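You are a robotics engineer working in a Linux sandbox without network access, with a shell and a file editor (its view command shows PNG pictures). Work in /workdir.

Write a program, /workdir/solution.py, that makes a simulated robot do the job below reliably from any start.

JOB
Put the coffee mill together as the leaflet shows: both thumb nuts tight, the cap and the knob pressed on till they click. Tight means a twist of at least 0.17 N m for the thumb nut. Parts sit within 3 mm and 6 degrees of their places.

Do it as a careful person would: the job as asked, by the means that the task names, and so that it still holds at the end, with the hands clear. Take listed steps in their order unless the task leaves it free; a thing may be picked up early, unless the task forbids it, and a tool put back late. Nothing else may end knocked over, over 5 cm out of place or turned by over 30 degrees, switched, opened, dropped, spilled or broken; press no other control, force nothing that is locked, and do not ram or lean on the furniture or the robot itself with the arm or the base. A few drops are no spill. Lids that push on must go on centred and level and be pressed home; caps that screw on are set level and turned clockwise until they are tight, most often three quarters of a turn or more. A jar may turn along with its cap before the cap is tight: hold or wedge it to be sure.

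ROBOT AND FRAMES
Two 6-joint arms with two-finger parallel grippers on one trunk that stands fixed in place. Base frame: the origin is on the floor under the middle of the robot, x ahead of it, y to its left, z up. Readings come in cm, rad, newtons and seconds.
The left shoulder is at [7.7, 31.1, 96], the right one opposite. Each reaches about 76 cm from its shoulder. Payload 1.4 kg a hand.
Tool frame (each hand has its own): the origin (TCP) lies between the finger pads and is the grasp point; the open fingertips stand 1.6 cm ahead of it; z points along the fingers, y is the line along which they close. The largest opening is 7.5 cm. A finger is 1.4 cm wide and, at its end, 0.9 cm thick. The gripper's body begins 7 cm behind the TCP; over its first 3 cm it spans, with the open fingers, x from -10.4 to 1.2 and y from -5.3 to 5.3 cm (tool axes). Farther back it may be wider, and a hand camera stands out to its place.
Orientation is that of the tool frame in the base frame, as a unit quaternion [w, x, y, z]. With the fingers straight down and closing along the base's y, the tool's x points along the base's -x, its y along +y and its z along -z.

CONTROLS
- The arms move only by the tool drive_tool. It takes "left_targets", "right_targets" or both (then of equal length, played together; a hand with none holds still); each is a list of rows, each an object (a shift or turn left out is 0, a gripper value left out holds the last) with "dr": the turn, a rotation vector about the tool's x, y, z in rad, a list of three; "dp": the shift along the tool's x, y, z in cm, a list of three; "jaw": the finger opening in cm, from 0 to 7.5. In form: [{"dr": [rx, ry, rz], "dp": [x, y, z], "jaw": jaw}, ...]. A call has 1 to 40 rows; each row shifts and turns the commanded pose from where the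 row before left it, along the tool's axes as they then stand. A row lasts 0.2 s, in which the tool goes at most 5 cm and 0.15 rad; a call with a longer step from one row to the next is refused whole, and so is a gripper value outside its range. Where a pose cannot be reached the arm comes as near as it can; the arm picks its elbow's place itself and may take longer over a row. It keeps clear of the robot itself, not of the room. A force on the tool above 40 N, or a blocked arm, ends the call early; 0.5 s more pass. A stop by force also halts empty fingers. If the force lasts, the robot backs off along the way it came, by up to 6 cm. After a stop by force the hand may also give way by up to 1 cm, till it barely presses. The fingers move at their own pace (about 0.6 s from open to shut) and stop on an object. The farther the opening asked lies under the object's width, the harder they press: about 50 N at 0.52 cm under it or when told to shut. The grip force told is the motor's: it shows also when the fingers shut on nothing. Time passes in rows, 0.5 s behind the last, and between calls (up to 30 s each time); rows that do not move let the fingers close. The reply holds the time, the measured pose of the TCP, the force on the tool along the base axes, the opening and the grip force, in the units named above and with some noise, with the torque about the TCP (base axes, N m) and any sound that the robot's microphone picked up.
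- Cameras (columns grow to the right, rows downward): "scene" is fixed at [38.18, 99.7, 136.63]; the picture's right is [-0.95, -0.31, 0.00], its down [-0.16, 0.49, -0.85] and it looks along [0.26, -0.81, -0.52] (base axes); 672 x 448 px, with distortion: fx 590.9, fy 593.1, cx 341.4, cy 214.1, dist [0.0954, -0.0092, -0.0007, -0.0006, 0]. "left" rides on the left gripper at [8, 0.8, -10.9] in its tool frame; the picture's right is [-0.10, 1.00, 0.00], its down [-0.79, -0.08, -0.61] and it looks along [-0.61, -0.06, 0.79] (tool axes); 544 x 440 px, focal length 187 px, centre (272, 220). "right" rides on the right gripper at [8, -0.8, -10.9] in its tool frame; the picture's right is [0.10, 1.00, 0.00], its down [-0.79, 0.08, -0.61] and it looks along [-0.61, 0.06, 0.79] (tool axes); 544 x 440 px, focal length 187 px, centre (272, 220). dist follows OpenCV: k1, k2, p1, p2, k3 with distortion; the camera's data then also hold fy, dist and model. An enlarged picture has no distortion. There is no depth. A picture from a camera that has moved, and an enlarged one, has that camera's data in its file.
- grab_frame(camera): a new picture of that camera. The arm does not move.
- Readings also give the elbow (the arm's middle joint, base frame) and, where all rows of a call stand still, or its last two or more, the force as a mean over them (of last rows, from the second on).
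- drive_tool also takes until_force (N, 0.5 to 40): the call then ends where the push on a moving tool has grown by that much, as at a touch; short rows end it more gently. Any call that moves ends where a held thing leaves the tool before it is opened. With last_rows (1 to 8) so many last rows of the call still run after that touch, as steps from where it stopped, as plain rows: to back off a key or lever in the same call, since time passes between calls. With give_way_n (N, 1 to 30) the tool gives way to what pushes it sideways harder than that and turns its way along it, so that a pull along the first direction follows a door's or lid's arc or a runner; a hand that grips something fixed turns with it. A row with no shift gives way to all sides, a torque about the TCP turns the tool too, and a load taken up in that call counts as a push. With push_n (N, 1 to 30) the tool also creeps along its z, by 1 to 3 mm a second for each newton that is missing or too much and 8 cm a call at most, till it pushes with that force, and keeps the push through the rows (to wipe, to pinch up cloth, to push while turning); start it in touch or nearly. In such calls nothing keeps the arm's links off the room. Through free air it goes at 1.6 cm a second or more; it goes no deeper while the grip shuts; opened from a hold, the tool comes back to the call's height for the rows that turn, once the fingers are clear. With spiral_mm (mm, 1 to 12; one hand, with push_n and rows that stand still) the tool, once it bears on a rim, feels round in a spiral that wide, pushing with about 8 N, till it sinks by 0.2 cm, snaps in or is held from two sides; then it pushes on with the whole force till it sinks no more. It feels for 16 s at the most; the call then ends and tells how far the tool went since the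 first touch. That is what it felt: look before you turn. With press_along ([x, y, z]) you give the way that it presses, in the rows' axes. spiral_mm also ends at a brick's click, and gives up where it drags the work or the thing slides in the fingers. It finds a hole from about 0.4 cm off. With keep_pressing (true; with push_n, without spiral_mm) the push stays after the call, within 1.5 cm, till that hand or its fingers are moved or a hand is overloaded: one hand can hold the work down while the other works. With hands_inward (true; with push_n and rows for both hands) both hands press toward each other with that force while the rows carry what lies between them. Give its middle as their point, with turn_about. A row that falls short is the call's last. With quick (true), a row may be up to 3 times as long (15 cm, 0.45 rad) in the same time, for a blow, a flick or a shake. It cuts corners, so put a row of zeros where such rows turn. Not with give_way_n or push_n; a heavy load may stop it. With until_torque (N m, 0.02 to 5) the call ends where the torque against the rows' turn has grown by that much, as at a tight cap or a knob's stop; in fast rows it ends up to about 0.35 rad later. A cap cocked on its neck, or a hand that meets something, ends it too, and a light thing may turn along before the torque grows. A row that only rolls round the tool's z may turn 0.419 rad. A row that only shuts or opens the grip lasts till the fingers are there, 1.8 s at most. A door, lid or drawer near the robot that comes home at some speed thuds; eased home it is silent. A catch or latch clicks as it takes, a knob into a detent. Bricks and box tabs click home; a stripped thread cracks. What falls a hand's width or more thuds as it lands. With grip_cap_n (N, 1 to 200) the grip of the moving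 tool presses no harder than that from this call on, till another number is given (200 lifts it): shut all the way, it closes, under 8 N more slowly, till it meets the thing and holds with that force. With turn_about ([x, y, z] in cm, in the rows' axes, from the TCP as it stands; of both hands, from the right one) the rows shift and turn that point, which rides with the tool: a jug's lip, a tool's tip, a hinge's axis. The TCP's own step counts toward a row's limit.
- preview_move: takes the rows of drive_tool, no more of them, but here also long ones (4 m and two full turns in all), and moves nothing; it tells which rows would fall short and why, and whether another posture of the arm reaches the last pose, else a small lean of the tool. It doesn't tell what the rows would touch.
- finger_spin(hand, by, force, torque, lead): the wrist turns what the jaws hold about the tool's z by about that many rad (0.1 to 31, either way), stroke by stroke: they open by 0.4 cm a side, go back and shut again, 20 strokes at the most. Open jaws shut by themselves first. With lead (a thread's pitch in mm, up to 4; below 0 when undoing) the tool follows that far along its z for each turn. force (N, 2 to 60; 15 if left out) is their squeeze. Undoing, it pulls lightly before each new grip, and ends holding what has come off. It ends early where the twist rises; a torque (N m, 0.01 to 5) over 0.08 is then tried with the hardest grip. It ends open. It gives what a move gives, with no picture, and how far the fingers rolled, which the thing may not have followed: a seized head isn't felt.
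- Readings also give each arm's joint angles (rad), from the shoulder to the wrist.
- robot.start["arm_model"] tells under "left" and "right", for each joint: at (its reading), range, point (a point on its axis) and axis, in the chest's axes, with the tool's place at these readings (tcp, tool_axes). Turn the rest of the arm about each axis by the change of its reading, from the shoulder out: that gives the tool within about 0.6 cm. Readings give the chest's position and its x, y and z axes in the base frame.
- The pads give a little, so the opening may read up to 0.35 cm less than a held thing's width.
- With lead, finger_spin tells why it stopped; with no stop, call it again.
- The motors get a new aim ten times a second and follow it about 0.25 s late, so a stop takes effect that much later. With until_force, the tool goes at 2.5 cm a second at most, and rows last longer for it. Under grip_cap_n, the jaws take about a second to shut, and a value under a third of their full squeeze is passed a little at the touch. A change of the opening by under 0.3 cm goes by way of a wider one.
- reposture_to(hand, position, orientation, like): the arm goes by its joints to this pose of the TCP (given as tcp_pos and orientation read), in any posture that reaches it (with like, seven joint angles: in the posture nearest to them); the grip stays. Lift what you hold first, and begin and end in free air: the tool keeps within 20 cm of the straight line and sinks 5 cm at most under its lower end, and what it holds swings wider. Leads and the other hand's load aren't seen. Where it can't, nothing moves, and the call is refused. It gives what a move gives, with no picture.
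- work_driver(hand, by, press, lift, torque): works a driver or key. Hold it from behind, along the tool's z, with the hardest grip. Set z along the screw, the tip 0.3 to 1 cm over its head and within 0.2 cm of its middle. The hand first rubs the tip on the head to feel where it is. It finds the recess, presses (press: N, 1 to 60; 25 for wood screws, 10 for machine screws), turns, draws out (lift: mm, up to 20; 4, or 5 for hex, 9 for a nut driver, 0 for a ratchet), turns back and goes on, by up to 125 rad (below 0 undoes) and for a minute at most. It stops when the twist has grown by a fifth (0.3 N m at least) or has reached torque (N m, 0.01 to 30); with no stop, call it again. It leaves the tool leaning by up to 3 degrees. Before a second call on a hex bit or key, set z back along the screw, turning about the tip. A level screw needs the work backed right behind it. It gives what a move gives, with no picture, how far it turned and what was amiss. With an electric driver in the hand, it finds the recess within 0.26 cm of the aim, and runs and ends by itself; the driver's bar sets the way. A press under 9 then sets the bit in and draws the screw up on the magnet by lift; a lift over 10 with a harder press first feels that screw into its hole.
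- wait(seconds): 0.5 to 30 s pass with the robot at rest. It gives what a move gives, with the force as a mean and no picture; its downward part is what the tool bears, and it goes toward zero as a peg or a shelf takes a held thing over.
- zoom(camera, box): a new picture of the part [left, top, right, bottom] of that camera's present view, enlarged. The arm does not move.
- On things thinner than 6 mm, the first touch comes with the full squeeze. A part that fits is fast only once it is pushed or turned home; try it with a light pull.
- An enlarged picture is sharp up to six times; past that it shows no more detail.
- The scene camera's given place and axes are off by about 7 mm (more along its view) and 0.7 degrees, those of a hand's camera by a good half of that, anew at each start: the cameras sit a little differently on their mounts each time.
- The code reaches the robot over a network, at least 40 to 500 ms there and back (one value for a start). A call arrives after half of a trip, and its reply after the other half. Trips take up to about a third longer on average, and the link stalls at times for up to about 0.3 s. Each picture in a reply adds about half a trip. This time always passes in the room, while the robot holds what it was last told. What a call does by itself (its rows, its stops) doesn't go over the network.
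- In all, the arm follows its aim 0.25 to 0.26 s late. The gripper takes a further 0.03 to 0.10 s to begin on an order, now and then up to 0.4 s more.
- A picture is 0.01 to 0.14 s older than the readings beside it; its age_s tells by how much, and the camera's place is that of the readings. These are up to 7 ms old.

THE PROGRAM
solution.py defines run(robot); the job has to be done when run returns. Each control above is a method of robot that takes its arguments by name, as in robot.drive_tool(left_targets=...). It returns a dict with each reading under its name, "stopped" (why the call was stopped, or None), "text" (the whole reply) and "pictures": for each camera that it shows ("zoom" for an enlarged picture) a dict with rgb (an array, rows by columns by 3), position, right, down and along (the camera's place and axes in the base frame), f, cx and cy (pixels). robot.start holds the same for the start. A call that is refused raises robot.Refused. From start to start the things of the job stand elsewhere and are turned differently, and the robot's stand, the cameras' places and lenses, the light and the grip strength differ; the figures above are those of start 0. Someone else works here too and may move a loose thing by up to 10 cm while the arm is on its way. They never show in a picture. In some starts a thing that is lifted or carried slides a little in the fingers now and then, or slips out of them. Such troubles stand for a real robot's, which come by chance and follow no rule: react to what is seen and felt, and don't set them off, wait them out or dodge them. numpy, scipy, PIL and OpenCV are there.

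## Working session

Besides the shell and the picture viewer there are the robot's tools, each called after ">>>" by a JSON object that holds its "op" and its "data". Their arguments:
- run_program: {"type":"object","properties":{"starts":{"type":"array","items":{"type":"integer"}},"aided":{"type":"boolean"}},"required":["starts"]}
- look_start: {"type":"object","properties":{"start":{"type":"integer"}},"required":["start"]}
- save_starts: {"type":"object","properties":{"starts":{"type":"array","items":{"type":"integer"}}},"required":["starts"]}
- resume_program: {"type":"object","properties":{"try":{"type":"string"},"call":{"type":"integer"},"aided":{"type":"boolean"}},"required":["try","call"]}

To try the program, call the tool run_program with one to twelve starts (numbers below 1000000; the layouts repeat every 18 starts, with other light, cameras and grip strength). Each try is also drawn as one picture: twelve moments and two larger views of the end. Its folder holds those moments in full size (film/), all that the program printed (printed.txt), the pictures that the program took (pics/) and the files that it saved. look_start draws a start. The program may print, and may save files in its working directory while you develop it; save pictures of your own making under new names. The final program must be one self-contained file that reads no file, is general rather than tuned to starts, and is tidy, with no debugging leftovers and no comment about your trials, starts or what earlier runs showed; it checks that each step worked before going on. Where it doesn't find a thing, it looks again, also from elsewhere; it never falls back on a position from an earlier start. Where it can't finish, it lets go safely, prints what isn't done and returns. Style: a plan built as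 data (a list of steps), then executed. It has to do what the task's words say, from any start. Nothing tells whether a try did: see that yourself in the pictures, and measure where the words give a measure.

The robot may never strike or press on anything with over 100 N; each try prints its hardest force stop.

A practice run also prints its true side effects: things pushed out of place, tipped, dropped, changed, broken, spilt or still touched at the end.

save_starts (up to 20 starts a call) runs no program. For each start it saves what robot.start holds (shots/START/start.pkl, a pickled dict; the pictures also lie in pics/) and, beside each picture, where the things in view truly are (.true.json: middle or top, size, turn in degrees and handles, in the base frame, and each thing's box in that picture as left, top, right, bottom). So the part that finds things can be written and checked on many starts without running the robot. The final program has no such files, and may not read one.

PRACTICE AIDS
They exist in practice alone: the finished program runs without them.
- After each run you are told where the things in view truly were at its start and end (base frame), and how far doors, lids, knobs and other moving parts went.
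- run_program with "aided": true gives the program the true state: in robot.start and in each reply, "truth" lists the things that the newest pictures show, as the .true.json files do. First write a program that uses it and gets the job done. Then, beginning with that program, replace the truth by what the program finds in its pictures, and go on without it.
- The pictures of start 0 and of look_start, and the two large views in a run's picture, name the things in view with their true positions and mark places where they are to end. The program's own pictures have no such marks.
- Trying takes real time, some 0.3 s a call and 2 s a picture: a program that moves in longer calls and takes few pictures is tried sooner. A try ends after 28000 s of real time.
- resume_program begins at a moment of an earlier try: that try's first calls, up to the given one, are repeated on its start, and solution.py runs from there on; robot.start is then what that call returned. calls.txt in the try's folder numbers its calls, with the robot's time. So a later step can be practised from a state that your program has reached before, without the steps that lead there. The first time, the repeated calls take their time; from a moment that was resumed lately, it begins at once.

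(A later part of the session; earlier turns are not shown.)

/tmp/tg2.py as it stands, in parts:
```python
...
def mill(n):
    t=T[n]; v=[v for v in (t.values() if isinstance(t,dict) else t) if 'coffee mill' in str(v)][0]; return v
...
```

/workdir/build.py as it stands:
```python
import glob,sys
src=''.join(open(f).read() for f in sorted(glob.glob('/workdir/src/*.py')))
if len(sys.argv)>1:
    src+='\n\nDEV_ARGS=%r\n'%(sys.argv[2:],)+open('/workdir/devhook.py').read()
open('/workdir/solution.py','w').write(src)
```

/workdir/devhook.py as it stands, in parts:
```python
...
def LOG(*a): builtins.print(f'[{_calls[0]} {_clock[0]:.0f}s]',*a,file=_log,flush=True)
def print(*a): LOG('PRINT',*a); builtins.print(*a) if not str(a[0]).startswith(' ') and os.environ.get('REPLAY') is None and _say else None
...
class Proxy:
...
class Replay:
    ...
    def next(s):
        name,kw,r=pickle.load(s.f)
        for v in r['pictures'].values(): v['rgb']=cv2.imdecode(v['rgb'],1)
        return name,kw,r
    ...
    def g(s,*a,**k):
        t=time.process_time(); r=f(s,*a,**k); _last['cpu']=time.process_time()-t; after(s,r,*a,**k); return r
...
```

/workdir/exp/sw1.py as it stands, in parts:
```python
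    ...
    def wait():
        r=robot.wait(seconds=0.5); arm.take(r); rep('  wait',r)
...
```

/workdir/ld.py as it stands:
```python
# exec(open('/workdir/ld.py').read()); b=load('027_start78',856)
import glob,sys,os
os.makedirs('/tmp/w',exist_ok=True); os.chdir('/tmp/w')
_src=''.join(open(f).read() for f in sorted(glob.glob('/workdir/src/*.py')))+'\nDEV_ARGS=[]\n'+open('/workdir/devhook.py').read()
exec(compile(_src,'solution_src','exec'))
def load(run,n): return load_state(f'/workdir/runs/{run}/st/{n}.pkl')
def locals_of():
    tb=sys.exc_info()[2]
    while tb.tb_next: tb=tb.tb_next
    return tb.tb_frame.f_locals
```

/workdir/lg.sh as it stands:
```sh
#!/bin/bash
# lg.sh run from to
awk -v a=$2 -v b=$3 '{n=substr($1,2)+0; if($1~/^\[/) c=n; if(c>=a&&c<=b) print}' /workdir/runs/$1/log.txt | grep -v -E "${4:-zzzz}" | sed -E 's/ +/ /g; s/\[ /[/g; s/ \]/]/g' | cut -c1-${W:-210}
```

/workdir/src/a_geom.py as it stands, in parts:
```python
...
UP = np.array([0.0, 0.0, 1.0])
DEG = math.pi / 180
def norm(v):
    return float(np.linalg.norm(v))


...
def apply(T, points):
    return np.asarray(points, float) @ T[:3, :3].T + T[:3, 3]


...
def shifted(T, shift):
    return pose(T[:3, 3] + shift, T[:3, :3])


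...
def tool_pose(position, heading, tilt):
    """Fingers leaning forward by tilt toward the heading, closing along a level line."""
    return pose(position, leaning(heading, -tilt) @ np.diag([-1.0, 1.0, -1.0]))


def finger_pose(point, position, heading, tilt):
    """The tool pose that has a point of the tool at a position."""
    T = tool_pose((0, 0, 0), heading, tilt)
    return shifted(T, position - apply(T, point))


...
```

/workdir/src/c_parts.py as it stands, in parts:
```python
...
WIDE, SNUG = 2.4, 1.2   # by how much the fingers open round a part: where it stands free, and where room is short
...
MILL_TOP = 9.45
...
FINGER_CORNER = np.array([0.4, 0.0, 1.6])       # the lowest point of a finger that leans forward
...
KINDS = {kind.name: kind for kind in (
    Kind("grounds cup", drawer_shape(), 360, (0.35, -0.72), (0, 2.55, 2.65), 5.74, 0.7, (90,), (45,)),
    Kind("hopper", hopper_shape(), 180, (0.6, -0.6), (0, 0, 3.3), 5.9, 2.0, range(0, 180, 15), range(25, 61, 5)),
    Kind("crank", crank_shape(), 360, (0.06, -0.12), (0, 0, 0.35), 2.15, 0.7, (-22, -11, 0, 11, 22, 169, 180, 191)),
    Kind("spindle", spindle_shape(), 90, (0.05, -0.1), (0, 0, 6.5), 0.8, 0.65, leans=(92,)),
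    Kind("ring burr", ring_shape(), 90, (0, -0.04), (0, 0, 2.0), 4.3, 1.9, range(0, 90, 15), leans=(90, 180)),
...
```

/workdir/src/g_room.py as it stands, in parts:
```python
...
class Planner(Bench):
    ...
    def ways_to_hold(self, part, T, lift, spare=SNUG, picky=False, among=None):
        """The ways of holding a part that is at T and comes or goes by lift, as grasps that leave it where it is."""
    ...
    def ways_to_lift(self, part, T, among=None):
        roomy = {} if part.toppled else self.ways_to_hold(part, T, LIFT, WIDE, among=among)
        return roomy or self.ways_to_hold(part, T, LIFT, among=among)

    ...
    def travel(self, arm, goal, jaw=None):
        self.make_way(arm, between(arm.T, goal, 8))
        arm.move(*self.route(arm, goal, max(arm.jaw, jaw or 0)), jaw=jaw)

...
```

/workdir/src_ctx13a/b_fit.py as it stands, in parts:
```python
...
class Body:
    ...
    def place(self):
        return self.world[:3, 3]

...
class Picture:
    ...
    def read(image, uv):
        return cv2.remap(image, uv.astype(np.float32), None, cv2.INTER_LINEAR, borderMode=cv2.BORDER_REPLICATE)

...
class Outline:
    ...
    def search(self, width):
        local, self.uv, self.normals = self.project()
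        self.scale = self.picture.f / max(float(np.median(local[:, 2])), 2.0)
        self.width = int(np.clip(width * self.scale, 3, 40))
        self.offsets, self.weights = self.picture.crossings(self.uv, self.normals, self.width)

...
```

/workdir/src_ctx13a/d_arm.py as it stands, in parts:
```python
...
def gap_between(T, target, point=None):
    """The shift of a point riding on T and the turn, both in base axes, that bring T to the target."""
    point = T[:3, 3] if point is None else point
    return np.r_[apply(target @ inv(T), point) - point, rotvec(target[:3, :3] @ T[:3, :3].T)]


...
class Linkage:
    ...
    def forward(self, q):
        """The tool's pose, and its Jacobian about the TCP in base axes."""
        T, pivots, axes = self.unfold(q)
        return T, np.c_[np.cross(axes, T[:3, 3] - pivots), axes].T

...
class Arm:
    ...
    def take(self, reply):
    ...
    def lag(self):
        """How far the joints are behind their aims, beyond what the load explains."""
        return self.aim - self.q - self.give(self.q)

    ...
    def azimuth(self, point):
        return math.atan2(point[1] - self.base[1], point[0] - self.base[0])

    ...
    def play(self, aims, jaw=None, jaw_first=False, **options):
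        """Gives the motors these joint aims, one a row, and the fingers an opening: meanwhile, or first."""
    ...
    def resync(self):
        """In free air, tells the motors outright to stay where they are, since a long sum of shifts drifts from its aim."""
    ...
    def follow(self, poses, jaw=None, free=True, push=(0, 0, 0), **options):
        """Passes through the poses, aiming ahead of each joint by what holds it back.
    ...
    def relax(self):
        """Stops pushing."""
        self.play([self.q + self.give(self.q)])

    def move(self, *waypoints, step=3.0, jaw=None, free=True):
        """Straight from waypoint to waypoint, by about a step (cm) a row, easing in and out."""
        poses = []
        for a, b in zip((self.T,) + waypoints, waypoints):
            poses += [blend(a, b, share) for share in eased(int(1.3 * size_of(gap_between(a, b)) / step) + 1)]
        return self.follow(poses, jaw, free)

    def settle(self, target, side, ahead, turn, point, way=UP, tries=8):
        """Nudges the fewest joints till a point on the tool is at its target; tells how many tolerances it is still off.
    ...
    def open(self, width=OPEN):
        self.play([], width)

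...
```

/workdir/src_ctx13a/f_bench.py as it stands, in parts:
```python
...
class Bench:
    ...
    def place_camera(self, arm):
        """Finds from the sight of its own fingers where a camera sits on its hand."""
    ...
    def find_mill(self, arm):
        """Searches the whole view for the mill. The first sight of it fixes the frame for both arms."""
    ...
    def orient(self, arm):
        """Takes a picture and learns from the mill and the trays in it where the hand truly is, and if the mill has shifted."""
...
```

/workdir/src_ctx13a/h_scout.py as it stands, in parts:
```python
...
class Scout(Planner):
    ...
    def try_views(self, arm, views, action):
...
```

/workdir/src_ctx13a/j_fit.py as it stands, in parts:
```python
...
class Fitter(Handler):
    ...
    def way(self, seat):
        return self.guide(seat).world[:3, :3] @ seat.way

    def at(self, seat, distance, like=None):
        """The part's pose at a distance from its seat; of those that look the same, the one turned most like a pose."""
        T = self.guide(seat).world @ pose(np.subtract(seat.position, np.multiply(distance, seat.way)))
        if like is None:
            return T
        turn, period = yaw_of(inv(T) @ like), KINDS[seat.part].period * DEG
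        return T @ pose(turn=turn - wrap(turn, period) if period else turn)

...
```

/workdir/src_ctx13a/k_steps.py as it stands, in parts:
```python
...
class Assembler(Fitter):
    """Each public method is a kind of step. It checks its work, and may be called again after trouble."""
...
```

```bash
cd /workdir && n=$(grep "STEP press_on spindle cap" runs/032_start109/log.txt | head -1 | sed 's/\[\([0-9]*\).*/\1/'); m=$(grep "STEP press_on crank knob" runs/032_start109/log.txt | head -1 | sed 's/\[\([0-9]*\).*/\1/'); echo $n $m; W=200 ./lg.sh 032_start109 $((n+14)) $m "learn|creep|resync|route|STATE" | cut -c1-200 | sed 's/sag \[[^]]*\] //' | head -130
```

```text
1085 1173
[1099 1733s] play left 22 at [54.06 14.29 97.56] lag [-0.21 1.07 -1.17 -0.52 -0.17 -0.4] F [-1.1 0.2 -0.1] jaw 1.69
[1100 1738s] play right 18 at [50.05 -6.91 97.63] lag [0.55 0.52 -0.08 0.24 -0.3 -0.29] F [-2.3 0.2 -1.5] jaw 7.47
[1104 1738s] inspect 0.84 inhand [0.01 -0.01 -0.13 0.62 0.05 -0.74]
[1107 1738s] sight {'spindle cap': [0.8, 0.84, 0.73], 'mill': [0.8], 'spindle': [0.62, 0.46, 0.55], 'crank': [0.66, 0.69, 0.69], 'hopper cover': [0.64, 0.75], 'setting ring': [0.77, 0.63, 0.8]} inhand
[1107 1738s] settle 0.9 0 [0.11 -0.13 -0.38 0.85 -0.61 0.75]
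[1109 1743s] play left 3 at [54.04 14.08 96.39] lag [-0.02 0.92 0.34 -0.48 -0.02 -0.24] F [-0.6 -0.3 0.9] jaw 1.69
[1112 1743s] sight {'spindle cap': [0.81, 0.83, 0.73], 'mill': [0.81], 'spindle': [0.68, 0.4, 0.53], 'crank': [0.66, 0.7, 0.7], 'hopper cover': [0.63, 0.76], 'setting ring': [0.76, 0.76, 0.8]} inhand 
[1113 1745s] play left 1 at [54.32 14.16 96.46] lag [0.09 0.64 0.28 -0.35 -0.4 -0.25] F [0. 0.4 0.1] jaw 1.69
[1114 1746s] play left 1 at [54.26 14.04 96.47] lag [0.01 0.68 0.26 -0.37 -0.6 -0.23] F [-0.2 -0.1 -1.] jaw 1.69
[1115 1747s] play left 1 at [54.29 14.13 96.43] lag [0.06 0.63 0.26 -0.34 -0.21 -0.49] F [0.5 -0.4 0.2] jaw 1.69
[1115 1747s] settle 0.9 3 [-0.03 -0.02 0.07 -0.59 -0.92 -0.04]
[1116 1748s] play left 1 at [54.27 14.03 95.45] lag [0.02 0.77 0.28 -0.34 -0.1 -0.23] F [-0.6 -0.6 0.1] jaw 1.69
[1117 1748s] play left 1 at [54.28 14.01 95.39] lag [-0.01 0.64 0.42 -0.26 -0.2 -0.23] F [-1. 0.7 -0.2] jaw 1.69
[1118 1749s] play left 2 at [54.03 14.07 94.89] lag [-0.17 -0.28 1.44 1.45 -0.44 0.16] F [0.9 -0.9 1.9] jaw 1.69
[1118 1749s] feed -0.25 [0.9 -0.9 1.9]
[1119 1749s] inspect 0.82 inhand [-0.02 -0. -0.13 0.75 -0.99 -0.98]
[1119 1749s] course True [-0.25 -0.05 -0.17 0.66 0.98 0.01]
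[1120 1751s] play left 2 at [53.95 14.16 94.76] lag [0.15 1.78 2.13 6.09 -0.91 0.17] F [1.4 -0.7 5.7] jaw 1.69
[1121 1752s] play left 2 at [53.85 14.16 94.69] lag [0.1 2.08 1.81 8.59 -1.18 -0.28] F [1.7 -0.2 6.6] jaw 1.69
[1122 1753s] play left 2 at [53.79 14.42 94.57] lag [0.04 3.14 2.66 10.07 -1.46 -0.13] F [3.1 -0.8 7.3] jaw 1.69
[1123 1755s] TEXT ['stops so far: 1', 'stopped in row 2 (left hand): the arm was blocked; the commanded pose is now the measured one'] stopped in row 2 (left hand): the arm was blocked; the commanded 
[1123 1755s] PRINT press_on spindle cap: the left arm stopped: stopped in row 2 (left hand): the arm was blocked; the commanded pose is now the measured one
[1123 1755s] === STEP press_on spindle cap
[1130 1758s] sight {'spindle cap': [0.62, 0.82, 0.75], 'mill': [0.8], 'spindle': [0.65, 0.71], 'crank': [0.7, 0.71, 0.67], 'hopper cover': [0.65, 0.75], 'setting ring': [0.77, 0.67, 0.75]} inhand [0. 
[1131 1759s] TEXT ['stops so far: 1'] None
[1131 1759s] play left 1 at [54.01 14.13 94.88] lag [0.01 0.67 0.21 -0.13 0.07 0.08] F [1.1 -0.8 1.] jaw 1.69
[1132 1760s] TEXT ['stops so far: 1'] None
[1132 1760s] play left 2 at [54.02 14.16 94.83] lag [-0.26 1.6 0.99 1.37 -0.71 0.31] F [-0.2 -0.2 3.9] jaw 1.69
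[1132 1760s] feed -0.30 [-0.2 -0.2 3.9]
[1133 1760s] inspect 0.81 inhand [-0.03 -0. -0.13 1.1 -0.71 -1.12]
[1133 1760s] course True [-0.31 -0.04 -0.2 0.89 0.96 -0.]
[1134 1763s] TEXT ['stops so far: 1'] None
[1134 1763s] play left 2 at [53.91 14.13 94.69] lag [0.06 2.8 2.34 5.79 -0.86 0.24] F [0.3 0.3 7.2] jaw 1.69
[1135 1764s] TEXT ['stops so far: 1'] None
[1135 1764s] play left 2 at [53.83 14.25 94.64] lag [-0.1 2.08 3.02 7.59 -1.12 0.29] F [2.5 -0.5 7.5] jaw 1.69
[1136 1765s] TEXT ['stops so far: 2', 'stopped in row 2 (left hand): the arm was blocked; the commanded pose is now the measured one'] stopped in row 2 (left hand): the arm was blocked; the commanded 
[1136 1765s] PRINT press_on spindle cap: the left arm stopped: stopped in row 2 (left hand): the arm was blocked; the commanded pose is now the measured one
[1136 1765s] === STEP press_on spindle cap
[1139 1765s] sight {'spindle cap': [0.66, 0.79, 0.73], 'mill': [0.81], 'spindle': [0.14, 0.69, 0.67], 'crank': [0.62, 0.48, 0.65], 'hopper cover': [0.58, 0.75], 'setting ring': [0.68, 0.77, 0.73]} inh
[1140 1767s] TEXT ['stops so far: 2'] None
[1140 1767s] play left 1 at [54.13 14.09 94.97] lag [-0.07 0.67 0.23 -0.2 -0.05 -0.03] F [-0.7 -0.2 0.5] jaw 1.69
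[1141 1768s] TEXT ['stops so far: 2'] None
[1141 1768s] play left 2 at [54.18 14.16 94.96] lag [-0.17 0.01 1.68 0.88 -0.29 -0.07] F [2.4 -0.5 1.5] jaw 1.69
[1141 1768s] feed -0.24 [2.4 -0.5 1.5]
[1142 1768s] inspect 0.82 inhand [-0.03 -0. -0.12 0.76 -0.01 -0.76]
[1142 1768s] course True [-0.14 -0.07 -0.16 0.16 0.74 -0.]
[1143 1770s] TEXT ['stops so far: 2'] None
[1143 1770s] play left 2 at [54.02 14.04 94.81] lag [-0.04 2.11 1.99 6.31 -0.83 -0.07] F [1.2 -0.3 6.2] jaw 1.69
[1144 1771s] TEXT ['stops so far: 2'] None
[1144 1771s] play left 2 at [53.94 14.12 94.68] lag [-0.23 3.79 2.15 8.11 -1.06 -0.01] F [1. 0.4 7.] jaw 1.69
[1145 1773s] TEXT ['stops so far: 3', 'stopped in row 2 (left hand): the arm was blocked; the commanded pose is now the measured one'] stopped in row 2 (left hand): the arm was blocked; the commanded 
[1145 1773s] PRINT press_on spindle cap: the left arm stopped: stopped in row 2 (left hand): the arm was blocked; the commanded pose is now the measured one
[1145 1773s] === STEP press_on spindle cap
[1150 1774s] sight {'spindle cap': [0.66, 0.82, 0.73], 'mill': [0.8], 'spindle': [0.71, 0.66, 0.67], 'crank': [0.71, 0.7, 0.64], 'hopper cover': [0.65, 0.74], 'setting ring': [0.78, 0.64, 0.76]} inhan
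[1151 1776s] TEXT ['stops so far: 3'] None
[1151 1776s] play left 1 at [53.93 14.14 94.95] lag [-0.11 0.73 0.25 -0.19 -0.13 -0.04] F [-1.1 -0.4 0.4] jaw 1.69
[1152 1777s] TEXT ['stops so far: 3'] None
[1152 1777s] play left 2 at [54.07 14.25 94.89] lag [-0.12 1.7 0.67 1.68 0.31 -0.2] F [-1.4 0. 3.6] jaw 1.69
[1152 1777s] feed -0.26 [-1.4 0. 3.6]
[1153 1777s] inspect 0.82 inhand [-0.04 -0. -0.12 1.36 -0.72 -1.13]
[1153 1777s] course True [-0.26 0.03 -0.19 0.98 1.2 -0.]
[1154 1779s] TEXT ['stops so far: 3'] None
[1154 1779s] play left 2 at [54.04 14.42 94.76] lag [0.21 2.96 2.11 6.06 -0.04 0.1] F [-0.2 -0.7 6.7] jaw 1.69
[1155 1780s] TEXT ['stops so far: 3'] None
[1155 1780s] play left 2 at [53.92 14.41 94.65] lag [0.19 3.72 2.47 7.55 -0.55 0.57] F [0.1 0.6 9.] jaw 1.69
[1156 1782s] TEXT ['heard: snap', 'stops so far: 4', 'stopped in row 2 (left hand): the arm was blocked; the commanded pose is now the measured one'] stopped in row 2 (left hand): the arm was blocked;
[1156 1782s] PRINT press_on spindle cap: the left arm stopped: stopped in row 2 (left hand): the arm was blocked; the commanded pose is now the measured one
[1156 1782s] === STEP press_on spindle cap
[1159 1782s] sight {'spindle cap': [0.75, 0.82, 0.73], 'mill': [0.82], 'crank': [0.71, 0.69, 0.68], 'hopper cover': [0.69, 0.76], 'setting ring': [0.74, 0.62, 0.74]} inhand [0. -0. -0.11 0.64 0.1 -1.6
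[1160 1784s] TEXT ['stops so far: 4'] None
[1160 1784s] play left 1 at [54.14 14.11 94.77] lag [-0.19 0.65 -0.2 -0.6 -0.2 -0.16] F [-2.7 0.1 0.2] jaw 1.69
[1163 1784s] sight {'spindle cap': [0.76, 0.82, 0.65], 'mill': [0.82, 0.8], 'crank': [0.69, 0.74, 0.69], 'hopper cover': [0.63, 0.73], 'setting ring': [0.74, 0.59, 0.75]} inhand [-0.03 -0. -0.11 1.33 
[1164 1786s] TEXT ['stops so far: 4'] None
[1164 1786s] play left 1 at [54.2 14.26 94.79] lag [0.01 0. -0.17 0.16 -0.02 0.03] F [-0.9 0.2 -0.2] jaw 1.69
[1165 1787s] TEXT ['stops so far: 4'] None
[1165 1787s] play left 1 at [53.92 14.36 94.57] lag [0. 0.03 -0.17 -0.72 -0.02 -0.09] F [-0.3 -0.3 -0.1] jaw 2.99
[1166 1788s] TEXT ['stops so far: 4'] None
[1166 1788s] play left 3 at [52.65 14.81 95.26] lag [0.24 -1.05 0.62 -0.21 0.41 0.47] F [1. 0.1 0.4] jaw 2.99
[1167 1789s] TEXT ['stops so far: 4'] None
[1168 1790s] TEXT ['stops so far: 4'] None
[1168 1790s] play left 2 at [50.84 15.45 98.17] lag [0.41 -0.54 0.56 0.39 0.42 0.33] F [2.6 -0.1 0.2] jaw 2.99
[1169 1791s] TEXT ['stops so far: 4'] None
[1169 1791s] play left 0 at [50.69 15.52 98.01] lag [0.4 -0.43 0.19 0.39 0.42 0.33] F [2.1 0. -0.1] jaw 7.45
[1173 1791s] CHECK spindle cap True 0.01 0.77 [0.05 -0.19 19.07 -0.1 -0.76 71.9]
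[1173 1791s] === STEP press_on crank knob
[1173 1791s] pick crank knob right score 2.43 tilt 50 heads [-0. 33.53]
```

```bash
cd /workdir && python - <<'E'
import glob,re
for f in sorted(glob.glob('runs/03[12]_*/log.txt')+glob.glob('runs/02[57]_*/log.txt')):
    L=open(f).read().split('\n')
    for name in ('spindle cap','crank knob')[:1]:
        idx=[i for i,l in enumerate(L) if 'STEP press_on '+name in l]
        if not idx: continue
        seg=L[idx[0]:]; end=next((i for i,l in enumerate(seg) if 'CHECK '+name in l),len(seg)); seg=seg[:end]
        pick=[l for l in seg if ' pick ' in l][-1]
        c=[i for i,l in enumerate(seg) if 'course True' in l]
        if not c: continue
        out=[]
        for l in seg[c[-1]+1:]:
            if 'sight' in l: break
            m=re.search(r'play \w+ 2 .*lag \[([^\]]*)\].*F \[([^\]]*)\]',l)
            if m: lag=m[1].split(); out.append(f"({float(lag[1]):.1f} {float(lag[2]):.1f} {float(lag[3]):.1f} F{float(m[2].split()[2]):.0f})")
            if 'snap' in l: out.append('SNAP')
            if 'blocked' in l and 'TEXT' in l: out.append('BLOCK')
        print(f[5:17],re.sub(r' +',' ',pick.split('cap ')[1]),len(idx),' '.join(out))
E
```

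```text
027_start72/ right score 0.82 tilt 45 heads [15. 46.68] 1 (3.3 1.1 6.5 F7) (4.6 1.4 8.1 F7) SNAP (5.7 2.2 10.4 F11)
027_start73/ left score 0.58 tilt 50 heads [-45. -13.31] 1 (2.1 2.4 6.4 F5) SNAP (3.7 3.1 9.3 F8)
027_start74/ left score 0.85 tilt 45 heads [-45. -11.76] 1 (1.9 1.9 5.4 F6) (3.4 2.0 7.2 F8) SNAP (2.8 3.4 9.0 F10)
027_start76/ left score 1.08 tilt 40 heads [-45. -19.68] 1 (2.0 1.9 4.9 F7) (3.9 1.9 6.9 F8) SNAP (3.4 2.8 9.1 F11)
027_start81/ left score 0.84 tilt 45 heads [-45. -20.4] 1 (2.8 2.2 5.2 F6) (2.0 3.0 7.5 F8) SNAP (4.5 2.5 9.1 F11)
027_start82/ left score 0.89 tilt 45 heads [-45. -23.77] 1 (1.9 2.1 5.4 F8) (3.5 1.9 7.3 F9) SNAP (2.9 3.2 9.3 F8)
027_start84/ left score 0.95 tilt 40 heads [-45. -13.57] 1 (1.9 2.1 4.7 F6) (3.2 2.4 6.0 F8) SNAP (2.6 4.0 7.4 F10)
027_start85/ left score 0.84 tilt 45 heads [-45. -14.56] 1 (1.9 2.2 5.3 F5) (3.6 3.1 7.5 F10) SNAP (2.8 3.6 9.2 F9)
031_start100 left score 0.87 tilt 45 heads [-45. -23.62] 1 (1.9 1.6 5.9 F2) (3.7 1.7 7.6 F7) (2.8 2.5 9.0 F7) SNAP (3.6 3.2 11.6 F9)
031_start102 left score 1.00 tilt 40 heads [-45. -14.9] 1 (1.9 2.0 4.5 F6) (3.8 1.4 6.4 F8) SNAP (4.4 2.6 7.4 F12)
031_start103 left score 0.81 tilt 45 heads [-45. -15.97] 1 (1.9 2.2 5.3 F6) SNAP (3.6 2.9 7.4 F9)
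031_start105 right score 0.97 tilt 40 heads [ 0. 38.01] 1 (2.9 1.5 4.5 F6) (2.6 2.8 6.0 F8) SNAP (4.8 3.5 7.8 F9)
031_start107 left score 1.26 tilt 30 heads [-45. -6.34] 1 (1.5 1.6 3.8 F5) (3.5 1.2 5.1 F8) SNAP (3.9 2.6 5.9 F11)
031_start90/ right score 0.90 tilt 45 heads [15. 45.11] 1 (2.7 2.4 4.9 F6) (2.5 3.7 6.4 F9) SNAP (3.7 4.2 9.0 F10)
031_start93/ left score 0.80 tilt 45 heads [-45. -31.6] 1 (2.8 2.0 5.6 F7) (2.1 1.6 7.8 F5) SNAP (4.2 2.8 8.9 F11)
031_start95/ left score 1.17 tilt 35 heads [-45. -17.85] 1 (1.8 2.1 3.9 F6) (3.7 2.8 5.6 F9) (3.1 2.3 6.1 F7) SNAP (3.9 4.2 7.8 F13)
031_start96/ right score 0.89 tilt 45 heads [15. 35.79] 1 (2.8 2.2 5.3 F6) (2.8 2.9 6.9 F9) SNAP (5.2 3.0 9.7 F10)
031_start97/ right score 0.67 tilt 50 heads [-0. 36.71] 2 (3.3 1.7 7.0 F8) (4.6 1.7 9.0 F8) SNAP BLOCK
031_start98/ right score 1.04 tilt 40 heads [15. 37.37] 1 (2.5 2.5 4.8 F7) (2.8 2.5 6.8 F7) SNAP (5.4 2.0 9.7 F11)
032_start108 right score 0.83 tilt 45 heads [15. 41.43] 1 (2.6 2.4 4.4 F4) (2.4 3.8 6.2 F8) SNAP (3.9 3.5 9.4 F12)
032_start109 left score 0.71 tilt 50 heads [-45. -10.89] 5 (3.0 2.1 6.1 F7) (3.7 2.5 7.5 F9) SNAP BLOCK
032_start110 left score 0.90 tilt 45 heads [-45. -20.52] 1 (1.9 2.2 5.3 F5) (3.3 2.3 6.0 F7) SNAP (2.7 3.8 8.7 F11)
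032_start112 left score 1.05 tilt 40 heads [-45. -18.15] 1 (1.9 2.2 4.3 F6) SNAP (3.7 2.9 5.8 F10)
032_start116 right score 1.00 tilt 40 heads [15. 33.67] 1 (2.8 1.6 5.5 F6) (4.0 1.9 7.1 F8) SNAP (3.6 3.5 8.4 F10)
032_start119 left score 0.76 tilt 45 heads [-45. -18.16] 1 (2.7 2.0 5.6 F7) (2.0 1.7 7.7 F6) SNAP (4.1 2.7 8.8 F10)
032_start120 left score 1.01 tilt 40 heads [-45. -11.59] 1 (2.3 1.7 4.9 F7) (3.6 1.6 7.0 F8) SNAP (3.0 2.2 9.0 F9)
032_start123 right score 1.02 tilt 40 heads [-0. 39.57] 1 (2.5 2.2 4.8 F6) (2.5 2.8 6.0 F8) SNAP (3.6 3.4 9.2 F10)
032_start124 right score 1.07 tilt 40 heads [-0. 31.99] 1 (2.8 2.0 4.9 F8) (4.3 1.5 7.0 F8) (3.7 2.6 8.6 F8) SNAP (5.1 4.0 10.3 F13)
```

```bash
cd /workdir && export OMP_NUM_THREADS=1 && cat > /tmp/t3.py <<'E'
exec(open('/workdir/ld.py').read())
import glob
for f in sorted(glob.glob('/workdir/runs/03[12]_*/log.txt')):
    L=[l for l in open(f) if 'STATE spindle cap' in l]
    if not L: continue
    b=load(f.split('/')[-2],L[0].split()[-1]); seat=PLAN[-2][1]; k=KINDS['spindle cap']; p=next(p for p in b.parts if p.kind is k)
    src=b.ways_to_lift(p,p.T); goals=b.ways_to_hold(p,b.at(seat,seat.loose),-b.way(seat)*(seat.clear-seat.loose+2),SNUG,True)
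    builtins.print(f.split('/')[-2][-8:],b.mill.place[:2].round(),' '.join(f'{a.side[0]}{k.tilts[n]}:{g.score:.1f}{"+%.1f"%src[a,n].score if (a,n) in src else "   x"}' for (a,n),g in goals.items()))
E
python /tmp/t3.py
```

```text
start100 [52. 13.] l20:0.5   x l25:1.1   x l30:1.1   x l35:1.1   x l40:1.0+-0.7 l45:1.0+-0.1 l50:0.9+-0.2 r50:0.9+-0.2
start102 [52. 16.] l25:0.9   x l30:1.1   x l35:1.0+-0.9 l40:1.0+0.0 l45:0.9+-0.1 l50:0.8+-0.2
start103 [51. 14.] l20:0.4   x l25:1.0   x l30:1.1   x l35:1.1   x l40:1.0   x l45:1.0+-0.1 l50:0.9+-0.3 r50:0.9+-0.3
start105 [53.  4.] l30:1.1   x l35:1.0   x l40:1.0   x l45:0.9   x l50:0.9   x r40:1.0+-0.0 r45:0.9+-0.1 r50:0.8+-0.3
start107 [50. 20.] l20:0.8   x l25:1.1   x l30:1.1+0.2 l35:1.1+0.1 l40:1.0+0.0 l45:1.0+-0.1 l50:0.9+-0.2
_start90 [52. 10.] l25:0.7   x l30:1.1   x l35:1.1   x l40:1.0   x l45:1.0   x l50:0.9+-0.6 r45:1.0+-0.1 r50:0.9+-0.2
_start93 [52.  9.] l25:1.1   x l30:1.1   x l35:1.1   x l40:1.0+-1.0 l45:1.0+-0.2 l50:0.9+-0.3 r50:0.8+-0.3
_start95 [53. 11.] l25:0.9   x l30:1.1+-0.9 l35:1.1+0.1 l40:1.0+0.0 l45:1.0+-0.1 l50:0.9+-0.2 r50:0.9+-0.2
_start96 [56.  6.] l40:1.0   x l45:0.9   x l50:0.8   x r45:0.9+-0.0 r50:0.8+-0.1
_start97 [55.  9.] l35:1.1   x l40:1.0   x l45:1.0   x l50:0.9   x r50:0.9+-0.2
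_start98 [53.  3.] l35:1.0   x l40:1.0   x l45:0.9   x l50:0.8   x r40:1.0+0.1 r45:0.9+-0.1 r50:0.8+-0.2
start108 [52. 11.] l25:0.6   x l30:1.1   x l35:1.0   x l40:1.0   x l45:0.9   x l50:0.8+-0.7 r45:0.9+-0.1 r50:0.8+-0.2
start109 [55. 14.] l30:1.1   x l35:1.1   x l40:1.0   x l45:1.0+-0.7 l50:0.9+-0.2
start110 [52. 14.] l20:0.5   x l25:1.1   x l30:1.1   x l35:1.1   x l40:1.0+-0.2 l45:1.0+-0.1 l50:0.9+-0.2
start112 [53. 10.] l30:1.1   x l35:1.1   x l40:1.1+-0.0 l45:1.0+-0.0 l50:0.9+-0.2 r45:1.0+-0.0 r50:0.9+-0.2
start116 [53.  3.] l35:1.1   x l40:1.0   x l45:1.0   x l50:0.9   x r40:1.0+-0.0 r45:1.0+-0.1 r50:0.9+-0.2
start119 [52. 15.] l20:0.5   x l25:1.1   x l30:1.1   x l35:1.1   x l40:1.0   x l45:1.0+-0.2 l50:0.9+-0.3
start120 [52. 16.] l20:0.5   x l25:1.1   x l30:1.1   x l35:1.1+-0.7 l40:1.0+0.0 l45:0.9+-0.1 l50:0.9+-0.2
start123 [52.  3.] l30:1.1   x l35:1.1   x l40:1.0   x l45:1.0   x l50:0.9   x r40:1.0+0.0 r45:0.9+-0.1 r50:0.9+-0.2
start124 [53.  2.] l35:1.1   x l40:1.0   x l45:0.9   x l50:0.9   x r40:1.0+0.1 r45:0.9+-0.0 r50:0.8+-0.2
```

```bash
cd /workdir && export OMP_NUM_THREADS=1 && ls exp | head -30 && cat > exp/press.py <<'E'
def run(robot):
    robot=Proxy(robot); b=Assembler(robot)
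    arm=b.left; side=1
    b.try_views(arm,[tool_pose((36,22,101),-15*DEG,25*DEG),tool_pose((32,26,101),-30*DEG,32*DEG)],lambda:(b.place_camera(arm),b.find_mill(arm)))
    spot=apply(b.mill.T,(-3.5,2,MILL_TOP))
    T=finger_pose(FINGER_CORNER,spot,arm.azimuth(spot),50*DEG)
    b.travel(arm,shifted(T,3*UP),0.5); b.orient(arm); arm.settle(shifted(T,1.5*UP),.3,.3,2,arm.T[:3,3])
    def err():
        g=gap_between(arm.linkage.forward(arm.q)[0],arm.linkage.forward(arm.aim)[0]); return f'err {norm(g[:3]):.1f}cm {norm(g[3:])/DEG:.1f}deg lag {arm.lag/DEG} F {arm.force} at {arm.T[:3,3]}'
    def down():
        arm.move(shifted(T,1.5*UP),step=1,free=False); arm.resync(); arm.settle(shifted(T,1.5*UP),.3,.3,2,arm.T[:3,3]); arm.move(T,step=.5,free=False); arm.follow([T]*2,free=False,push=-3*UP); return arm.T
    for name,rows,forces in (('two',2,range(8,22,1)),('one',1,range(8,22,2)),('jump',1,(6,16)),('jump',1,(6,20)),('jump2',2,(6,18))):
        start=down()
        for f in forces:
            try: arm.follow([start]*rows,free=False,push=-f*UP); LOG('EXP',name,f,err())
            except Trouble as e: LOG('EXP',name,f,'STOP',str(e)[20:70],err()); break
        with contextlib.suppress(Trouble): arm.relax()
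    for f,n in ((6,12),(9,16)):
        start=down(); arm.follow([start]*2,free=False,push=-f*UP); LOG('EXP pre',err())
        try:
            r=arm.play([arm.aim]*6,push_n=n,press_along=(-arm.linkage.forward(arm.aim)[0][2,:3]).tolist()); LOG('EXP push_n',n,err(),r['text'])
        except Trouble as e: LOG('EXP push_n STOP',e,err())
        r=robot.wait(seconds=1); arm.take(r); LOG('EXP after',err())
        arm.aim=arm.q.copy(); arm.run=math.inf
        arm.move(shifted(arm.T,6*UP),step=2,free=False); LOG('EXP up',err()); arm.resync()
E
python build.py dev exp/press.py
```

```text
339.pkl
fat.py
nut1.py
nut2.py
nut3.py
rays.py
sw1.py
top1.py
```

>>> {"op": "run_program", "data": {"starts": [109]}}

```text
start 109: the program crashed; ended at 0 s after 0 calls; force stops 0; side effects: none; picture: runs/033_start109/film.png
truly, at the start (base frame, cm): coffee mill middle [54.9, 15.1, 79.6], turned -83.0 degrees; grounds cup middle [46.3, 46.3, 76.6], turned -88.0 degrees; mill spindle middle [65.2, 33.5, 81.4], turned -88.0 degrees; cone burr middle [55.7, 33.2, 76.3], turned -88.0 degrees; coil spring middle [57.3, 42.2, 75.7], turned -88.0 degrees; ring burr middle [45.7, 32.7, 76.0], turned -88.0 degrees; bean hopper middle [64.0, -13.4, 77.2], turned -84.0 degrees; hopper cover middle [53.5, -9.4, 75.5], turned -84.0 degrees; setting ring middle [45.2, -26.6, 75.1], turned -84.0 degrees; mill crank middle [44.2, -16.9, 76.8], turned -84.0 degrees; thumb nut middle [63.6, 49.0, 75.3], turned -88.0 degrees; thumb nut middle [63.8, 42.5, 75.3], turned -88.0 degrees; spindle cap middle [54.3, -16.9, 75.3], turned -84.0 degrees; crank knob middle [55.0, -23.9, 76.3], turned -84.0 degrees; duster middle [47.4, 62.4, 74.7]; burr tray middle [53.9, 40.1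, 75.1], turned -88.0 degrees
truly, at the end (base frame, cm): coffee mill middle [54.9, 15.1, 79.6], turned -83.0 degrees; grounds cup middle [46.3, 46.3, 76.6], turned -88.0 degrees; mill spindle middle [65.2, 33.5, 81.4], turned -88.0 degrees; cone burr middle [55.7, 33.2, 76.3], turned -88.0 degrees; coil spring middle [57.3, 42.2, 75.7], turned -88.0 degrees; ring burr middle [45.7, 32.7, 76.0], turned -88.0 degrees; bean hopper middle [64.0, -13.4, 77.2], turned -84.0 degrees; hopper cover middle [53.5, -9.4, 75.5], turned -84.0 degrees; setting ring middle [45.2, -26.6, 75.1], turned -84.0 degrees; mill crank middle [44.2, -16.9, 76.8], turned -84.0 degrees; thumb nut middle [63.6, 49.0, 75.3], turned -88.0 degrees; thumb nut middle [63.8, 42.5, 75.3], turned -88.0 degrees; spindle cap middle [54.3, -16.9, 75.3], turned -84.0 degrees; crank knob middle [55.0, -23.9, 76.3], turned -84.0 degrees; duster middle [47.4, 62.4, 74.7]; burr tray middle [53.9, 40.1, 75.1], turned -88.0 degrees
Traceback (most recent call last):
  File "solution.py", line 2378, in <module>
    exec(open('/workdir/devmore.py').read())
    ~~~~^^^^^^^^^^^^^^^^^^^^^^^^^^^^^^^^^^^^
  File "<string>", line 89, in <module>
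FileNotFoundError: [Errno 2] No such file or directory: 'exp/press.py'
```

```bash
cd /workdir; grep -A0 "EXP" runs/033_start109/log.txt | sed -E 's/ +/ /g' | cut -c1-220; grep -A25 "EXP push_n" runs/033_start109/log.txt | head -30 | cut -c1-250
```

```text
(no output)
```

```bash
cd /workdir && python build.py dev /workdir/exp/press.py
```

```text
(no output)
```

>>> {"op": "run_program", "data": {"starts": [109]}}

```text
start 109: the program ran to its end; ended at 85 s after 71 calls; force stops 0; side effects: none; picture: runs/034_start109/film.png
truly, at the start (base frame, cm): coffee mill middle [54.9, 15.1, 79.6], turned -83.0 degrees; grounds cup middle [46.3, 46.3, 76.6], turned -88.0 degrees; mill spindle middle [65.2, 33.5, 81.4], turned -88.0 degrees; cone burr middle [55.7, 33.2, 76.3], turned -88.0 degrees; coil spring middle [57.3, 42.2, 75.7], turned -88.0 degrees; ring burr middle [45.7, 32.7, 76.0], turned -88.0 degrees; bean hopper middle [64.0, -13.4, 77.2], turned -84.0 degrees; hopper cover middle [53.5, -9.4, 75.5], turned -84.0 degrees; setting ring middle [45.2, -26.6, 75.1], turned -84.0 degrees; mill crank middle [44.2, -16.9, 76.8], turned -84.0 degrees; thumb nut middle [63.6, 49.0, 75.3], turned -88.0 degrees; thumb nut middle [63.8, 42.5, 75.3], turned -88.0 degrees; spindle cap middle [54.3, -16.9, 75.3], turned -84.0 degrees; crank knob middle [55.0, -23.9, 76.3], turned -84.0 degrees; duster middle [47.4, 62.4, 74.7]; burr tray middle [53.9, 40.1, 75.1], turned -88.0 degrees
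truly, at the end (base frame, cm): coffee mill middle [54.9, 15.1, 79.6], turned -83.0 degrees; grounds cup middle [46.3, 46.3, 76.6], turned -88.0 degrees; mill spindle middle [65.2, 33.5, 81.4], turned -88.0 degrees; cone burr middle [55.7, 33.2, 76.3], turned -88.0 degrees; coil spring middle [57.3, 42.2, 75.7], turned -88.0 degrees; ring burr middle [45.7, 32.7, 76.0], turned -88.0 degrees; bean hopper middle [64.0, -13.4, 77.2], turned -84.0 degrees; hopper cover middle [53.5, -9.4, 75.5], turned -84.0 degrees; setting ring middle [45.2, -26.6, 75.1], turned -84.0 degrees; mill crank middle [44.2, -16.9, 76.8], turned -84.0 degrees; thumb nut middle [63.6, 49.0, 75.3], turned -88.0 degrees; thumb nut middle [63.8, 42.5, 75.3], turned -88.0 degrees; spindle cap middle [54.3, -16.9, 75.3], turned -84.0 degrees; burr tray middle [53.9, 40.1, 75.1], turned -88.0 degrees; mill leaflet middle [85.6, 32.4, 87.3], turned -86.0 degrees; crank tray middle [54.2, -16.4, 74.9], turned -84.0 degrees
```

```bash
cd /workdir; grep -A0 "EXP" runs/034_start109/log.txt | sed -E 's/ +/ /g' | cut -c1-220; grep -A25 "EXP push_n" runs/034_start109/log.txt | head -30 | cut -c1-250
```

```text
[24 18s] EXP two 8 err 7.8cm 13.7deg lag [-0.15 3.7 2. 7.97 -0.46 -0.17] F [-0.9 0.3 8.9] at [56.18 18.04 84.74]
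--
[26 19s] EXP two 9 err 8.9cm 15.4deg lag [-0.19 3.91 2.57 8.96 -0.55 -0.15] F [-0.3 -0.3 9.9] at [56.28 17.95 84.69]
--
[28 20s] EXP two 10 err 7.8cm 14.4deg lag [-0.16 2.71 2.07 9.66 -0.55 -0.13] F [-0.2 0.1 8.6] at [56.18 18.05 84.7 ]
--
[30 22s] EXP two 11 err 10.4cm 18.0deg lag [-0.09 4.51 3.39 10.08 -0.34 -0. ] F [-1.6 0. 12.9] at [56.19 18.02 84.56]
--
[32 22s] EXP two 12 err 9.4cm 17.0deg lag [ 0.14 3.35 3.09 10.56 0.15 0.32] F [-0.5 -0.2 10.1] at [56.09 17.92 84.67]
--
[34 24s] EXP two 13 STOP : stopped in row 2 (left hand): the arm was blocke err 0.0cm 0.0deg lag [ 0.01 0.01 0.03 -0.02 -0.01 0.02] F [-0.3 -0.4 0.3] at [56.74 17.85 85.32]
--
[50 32s] EXP one 8 err 8.3cm 14.3deg lag [-0.1 3.72 2.65 7.89 -0.47 -0.08] F [ 0.7 -0.4 9. ] at [56.13 18.12 84.77]
--
[52 33s] EXP one 10 err 9.5cm 16.2deg lag [-0.09 4.37 2.93 8.94 -0.48 -0.12] F [-0.2 0.2 11.2] at [56.05 18.11 84.62]
--
[54 34s] EXP one 12 STOP : stopped in row 1 (left hand): the arm was blocke err 0.0cm 0.0deg lag [ 0.01 0.01 0.03 -0.02 -0.01 0.02] F [-0.5 -0.6 -0.2] at [56.71 17.84 85.32]
--
[70 42s] EXP jump 6 err 6.1cm 10.8deg lag [-0.04 2.89 1.52 6.36 -0.29 0.3 ] F [-0.4 -0.3 6.1] at [56.32 18.05 84.82]
--
[72 43s] EXP jump 16 STOP : stopped in row 2 (left hand): the arm was blocke err 0.0cm 0.0deg lag [ 0.01 0.01 0.03 -0.02 -0.01 0.02] F [ 0. -0.5 0.7] at [56.48 17.84 84.98]
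--
[86 50s] EXP jump 6 err 6.4cm 10.9deg lag [-0.12 2.86 1.97 6.12 -0.32 -0.14] F [0.1 0.2 6.7] at [56.34 17.99 84.81]
--
[88 52s] EXP jump 20 STOP : stopped in row 3 (left hand): the arm was blocke err 0.0cm 0.0deg lag [ 0.01 0.01 0.03 -0.02 -0.01 0.02] F [0.7 0.3 1. ] at [56.27 17.87 84.99]
--
[102 59s] EXP jump2 6 err 6.7cm 11.3deg lag [-0.04 3.05 2.13 6.12 0.17 -0.24] F [-0.1 -0.1 7. ] at [56.25 17.97 84.85]
--
[104 61s] EXP jump2 18 STOP : stopped in row 4 (left hand): the arm was blocke err 0.0cm 0.0deg lag [ 0.01 0.01 0.03 -0.02 -0.01 0.02] F [-0.3 -0.2 1.1] at [56.45 17.79 84.97]
--
[118 68s] EXP pre err 6.4cm 11.1deg lag [0.2 2.83 1.82 6.49 0.12 0.18] F [-1.1 -0.5 8. ] at [56.3 17.88 84.79]
--
[120 70s] EXP push_n 12 err 7.0cm 13.3deg lag [0.33 1.68 1.87 9.78 0.1 0.18] F [-0.7 0. 8. ] at [57.16 17.76 84.74] clock: 69.6
--
[122 71s] EXP after err 7.0cm 13.3deg lag [0.33 1.68 1.87 9.78 0.1 0.18] F [-1.5 0.3 8.5] at [57.16 17.76 84.74]
--
[124 73s] EXP up err 7.0cm 11.5deg lag [-0.04 -6.11 0.28 -5.67 -0.03 -0. ] F [-0.1 0.2 0.7] at [54.87 18.39 85.28]
--
[134 78s] EXP pre err 8.8cm 15.8deg lag [-0.12 4.08 2.11 9.59 0.08 0.18] F [-1.4 0.1 11.2] at [56.24 18.08 84.66]
--
[136 81s] EXP push_n STOP the left arm stopped: stopped in row 6 (left hand): the arm was blocked (hand on something outside); the commanded pose is now the measured one err 0.0cm 0.0deg lag [ 0.01 0.01 0.03 -0.02 -0.01 
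[138 82s] EXP after err 0.4cm 0.9deg lag [ 0.02 0. 0.06 -0.91 0.05 0.02] F [0. 0.2 0.2] at [57.41 17.67 85.08]
--
[140 84s] EXP up err 1.7cm 2.5deg lag [-0.12 -1.66 0.11 -0.9 -0.08 -0.06] F [ 0.2 -0.2 -0.3] at [57.24 17.6 90.5 ]
[120 70s] EXP push_n 12 err 7.0cm 13.3deg lag [0.33 1.68 1.87 9.78 0.1  0.18] F [-0.7  0.   8. ] at [57.16 17.76 84.74] clock: 69.6
left_tcp_pos: [56.91, 19.09, 84.47]
left_orientation: [0.433, 0.082, 0.896, -0.053]
left_wrist_force: [-0.7, 0.0, 8.0]
left_mean force: [-0.89, 0.19, 8.5]
left_ft_torque: [-0.04, -0.08, -0.02]
left_grip_width: 0.41
left_gripper_force: 0.0
left_joint angles: [0.208, 0.562, 0.0, 1.915, -0.237, 1.567, 0.028]
left_elbow: [21.9, 26.72, 118.17]
right_tcp_pos: [27.04, -45.08, 101.74]
right_orientation: [0.0, 0.001, 1.0, -0.006]
right_wrist_force: [0.4, 0.4, 0.4]
right_mean force: [0.04, -0.08, -0.07]
right_ft_torque: [-0.03, 0.04, 0.01]
right_grip_width: 7.48
right_gripper_force: 0.0
right_joint angles: [-0.529, 0.094, 0.0, 1.58, 1.464, 1.581, -0.529]
right_elbow: [9.79, -32.1, 122.37]
left joints allow a turn about the tool's z of: [2.094, -2.094]
chest position: [-0.0, -0.01, 95.99]
chest axes: [[1.0, 0.0, 0.0002], [0.0, 1.0, 0.0], [-0.0002, 0.0, 1.0]]
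stops so far: 5
[122 71s] EXP after err 7.0cm 13.3deg lag [0.33 1.68 1.87 9.78 0.1  0.18] F [-1.5  0.3  8.5] at [57.16 17.76 84.74]
[123 73s]    TEXT ['stops so far: 5'] None
[124 73s]    TEXT ['stops so far: 5'] None
--
[136 81s] EXP push_n STOP the left arm stopped: stopped in row 6 (left hand): the arm was blocked (hand on something outside); the commanded pose is now the measured one err 0.0cm 0.0deg lag [ 0.01  0.01  0.03 -0.02 -0.01  0.02] F [-0.2 -0.3 -0.1] at
[138 82s] EXP after err 0.4cm 0.9deg lag [ 0.02  0.    0.06 -0.91  0.05  0.02] F [0.  0.2 0.2] at [57.41 17.67 85.08]
[139 84s]    TEXT ['stops so far: 6'] None
```

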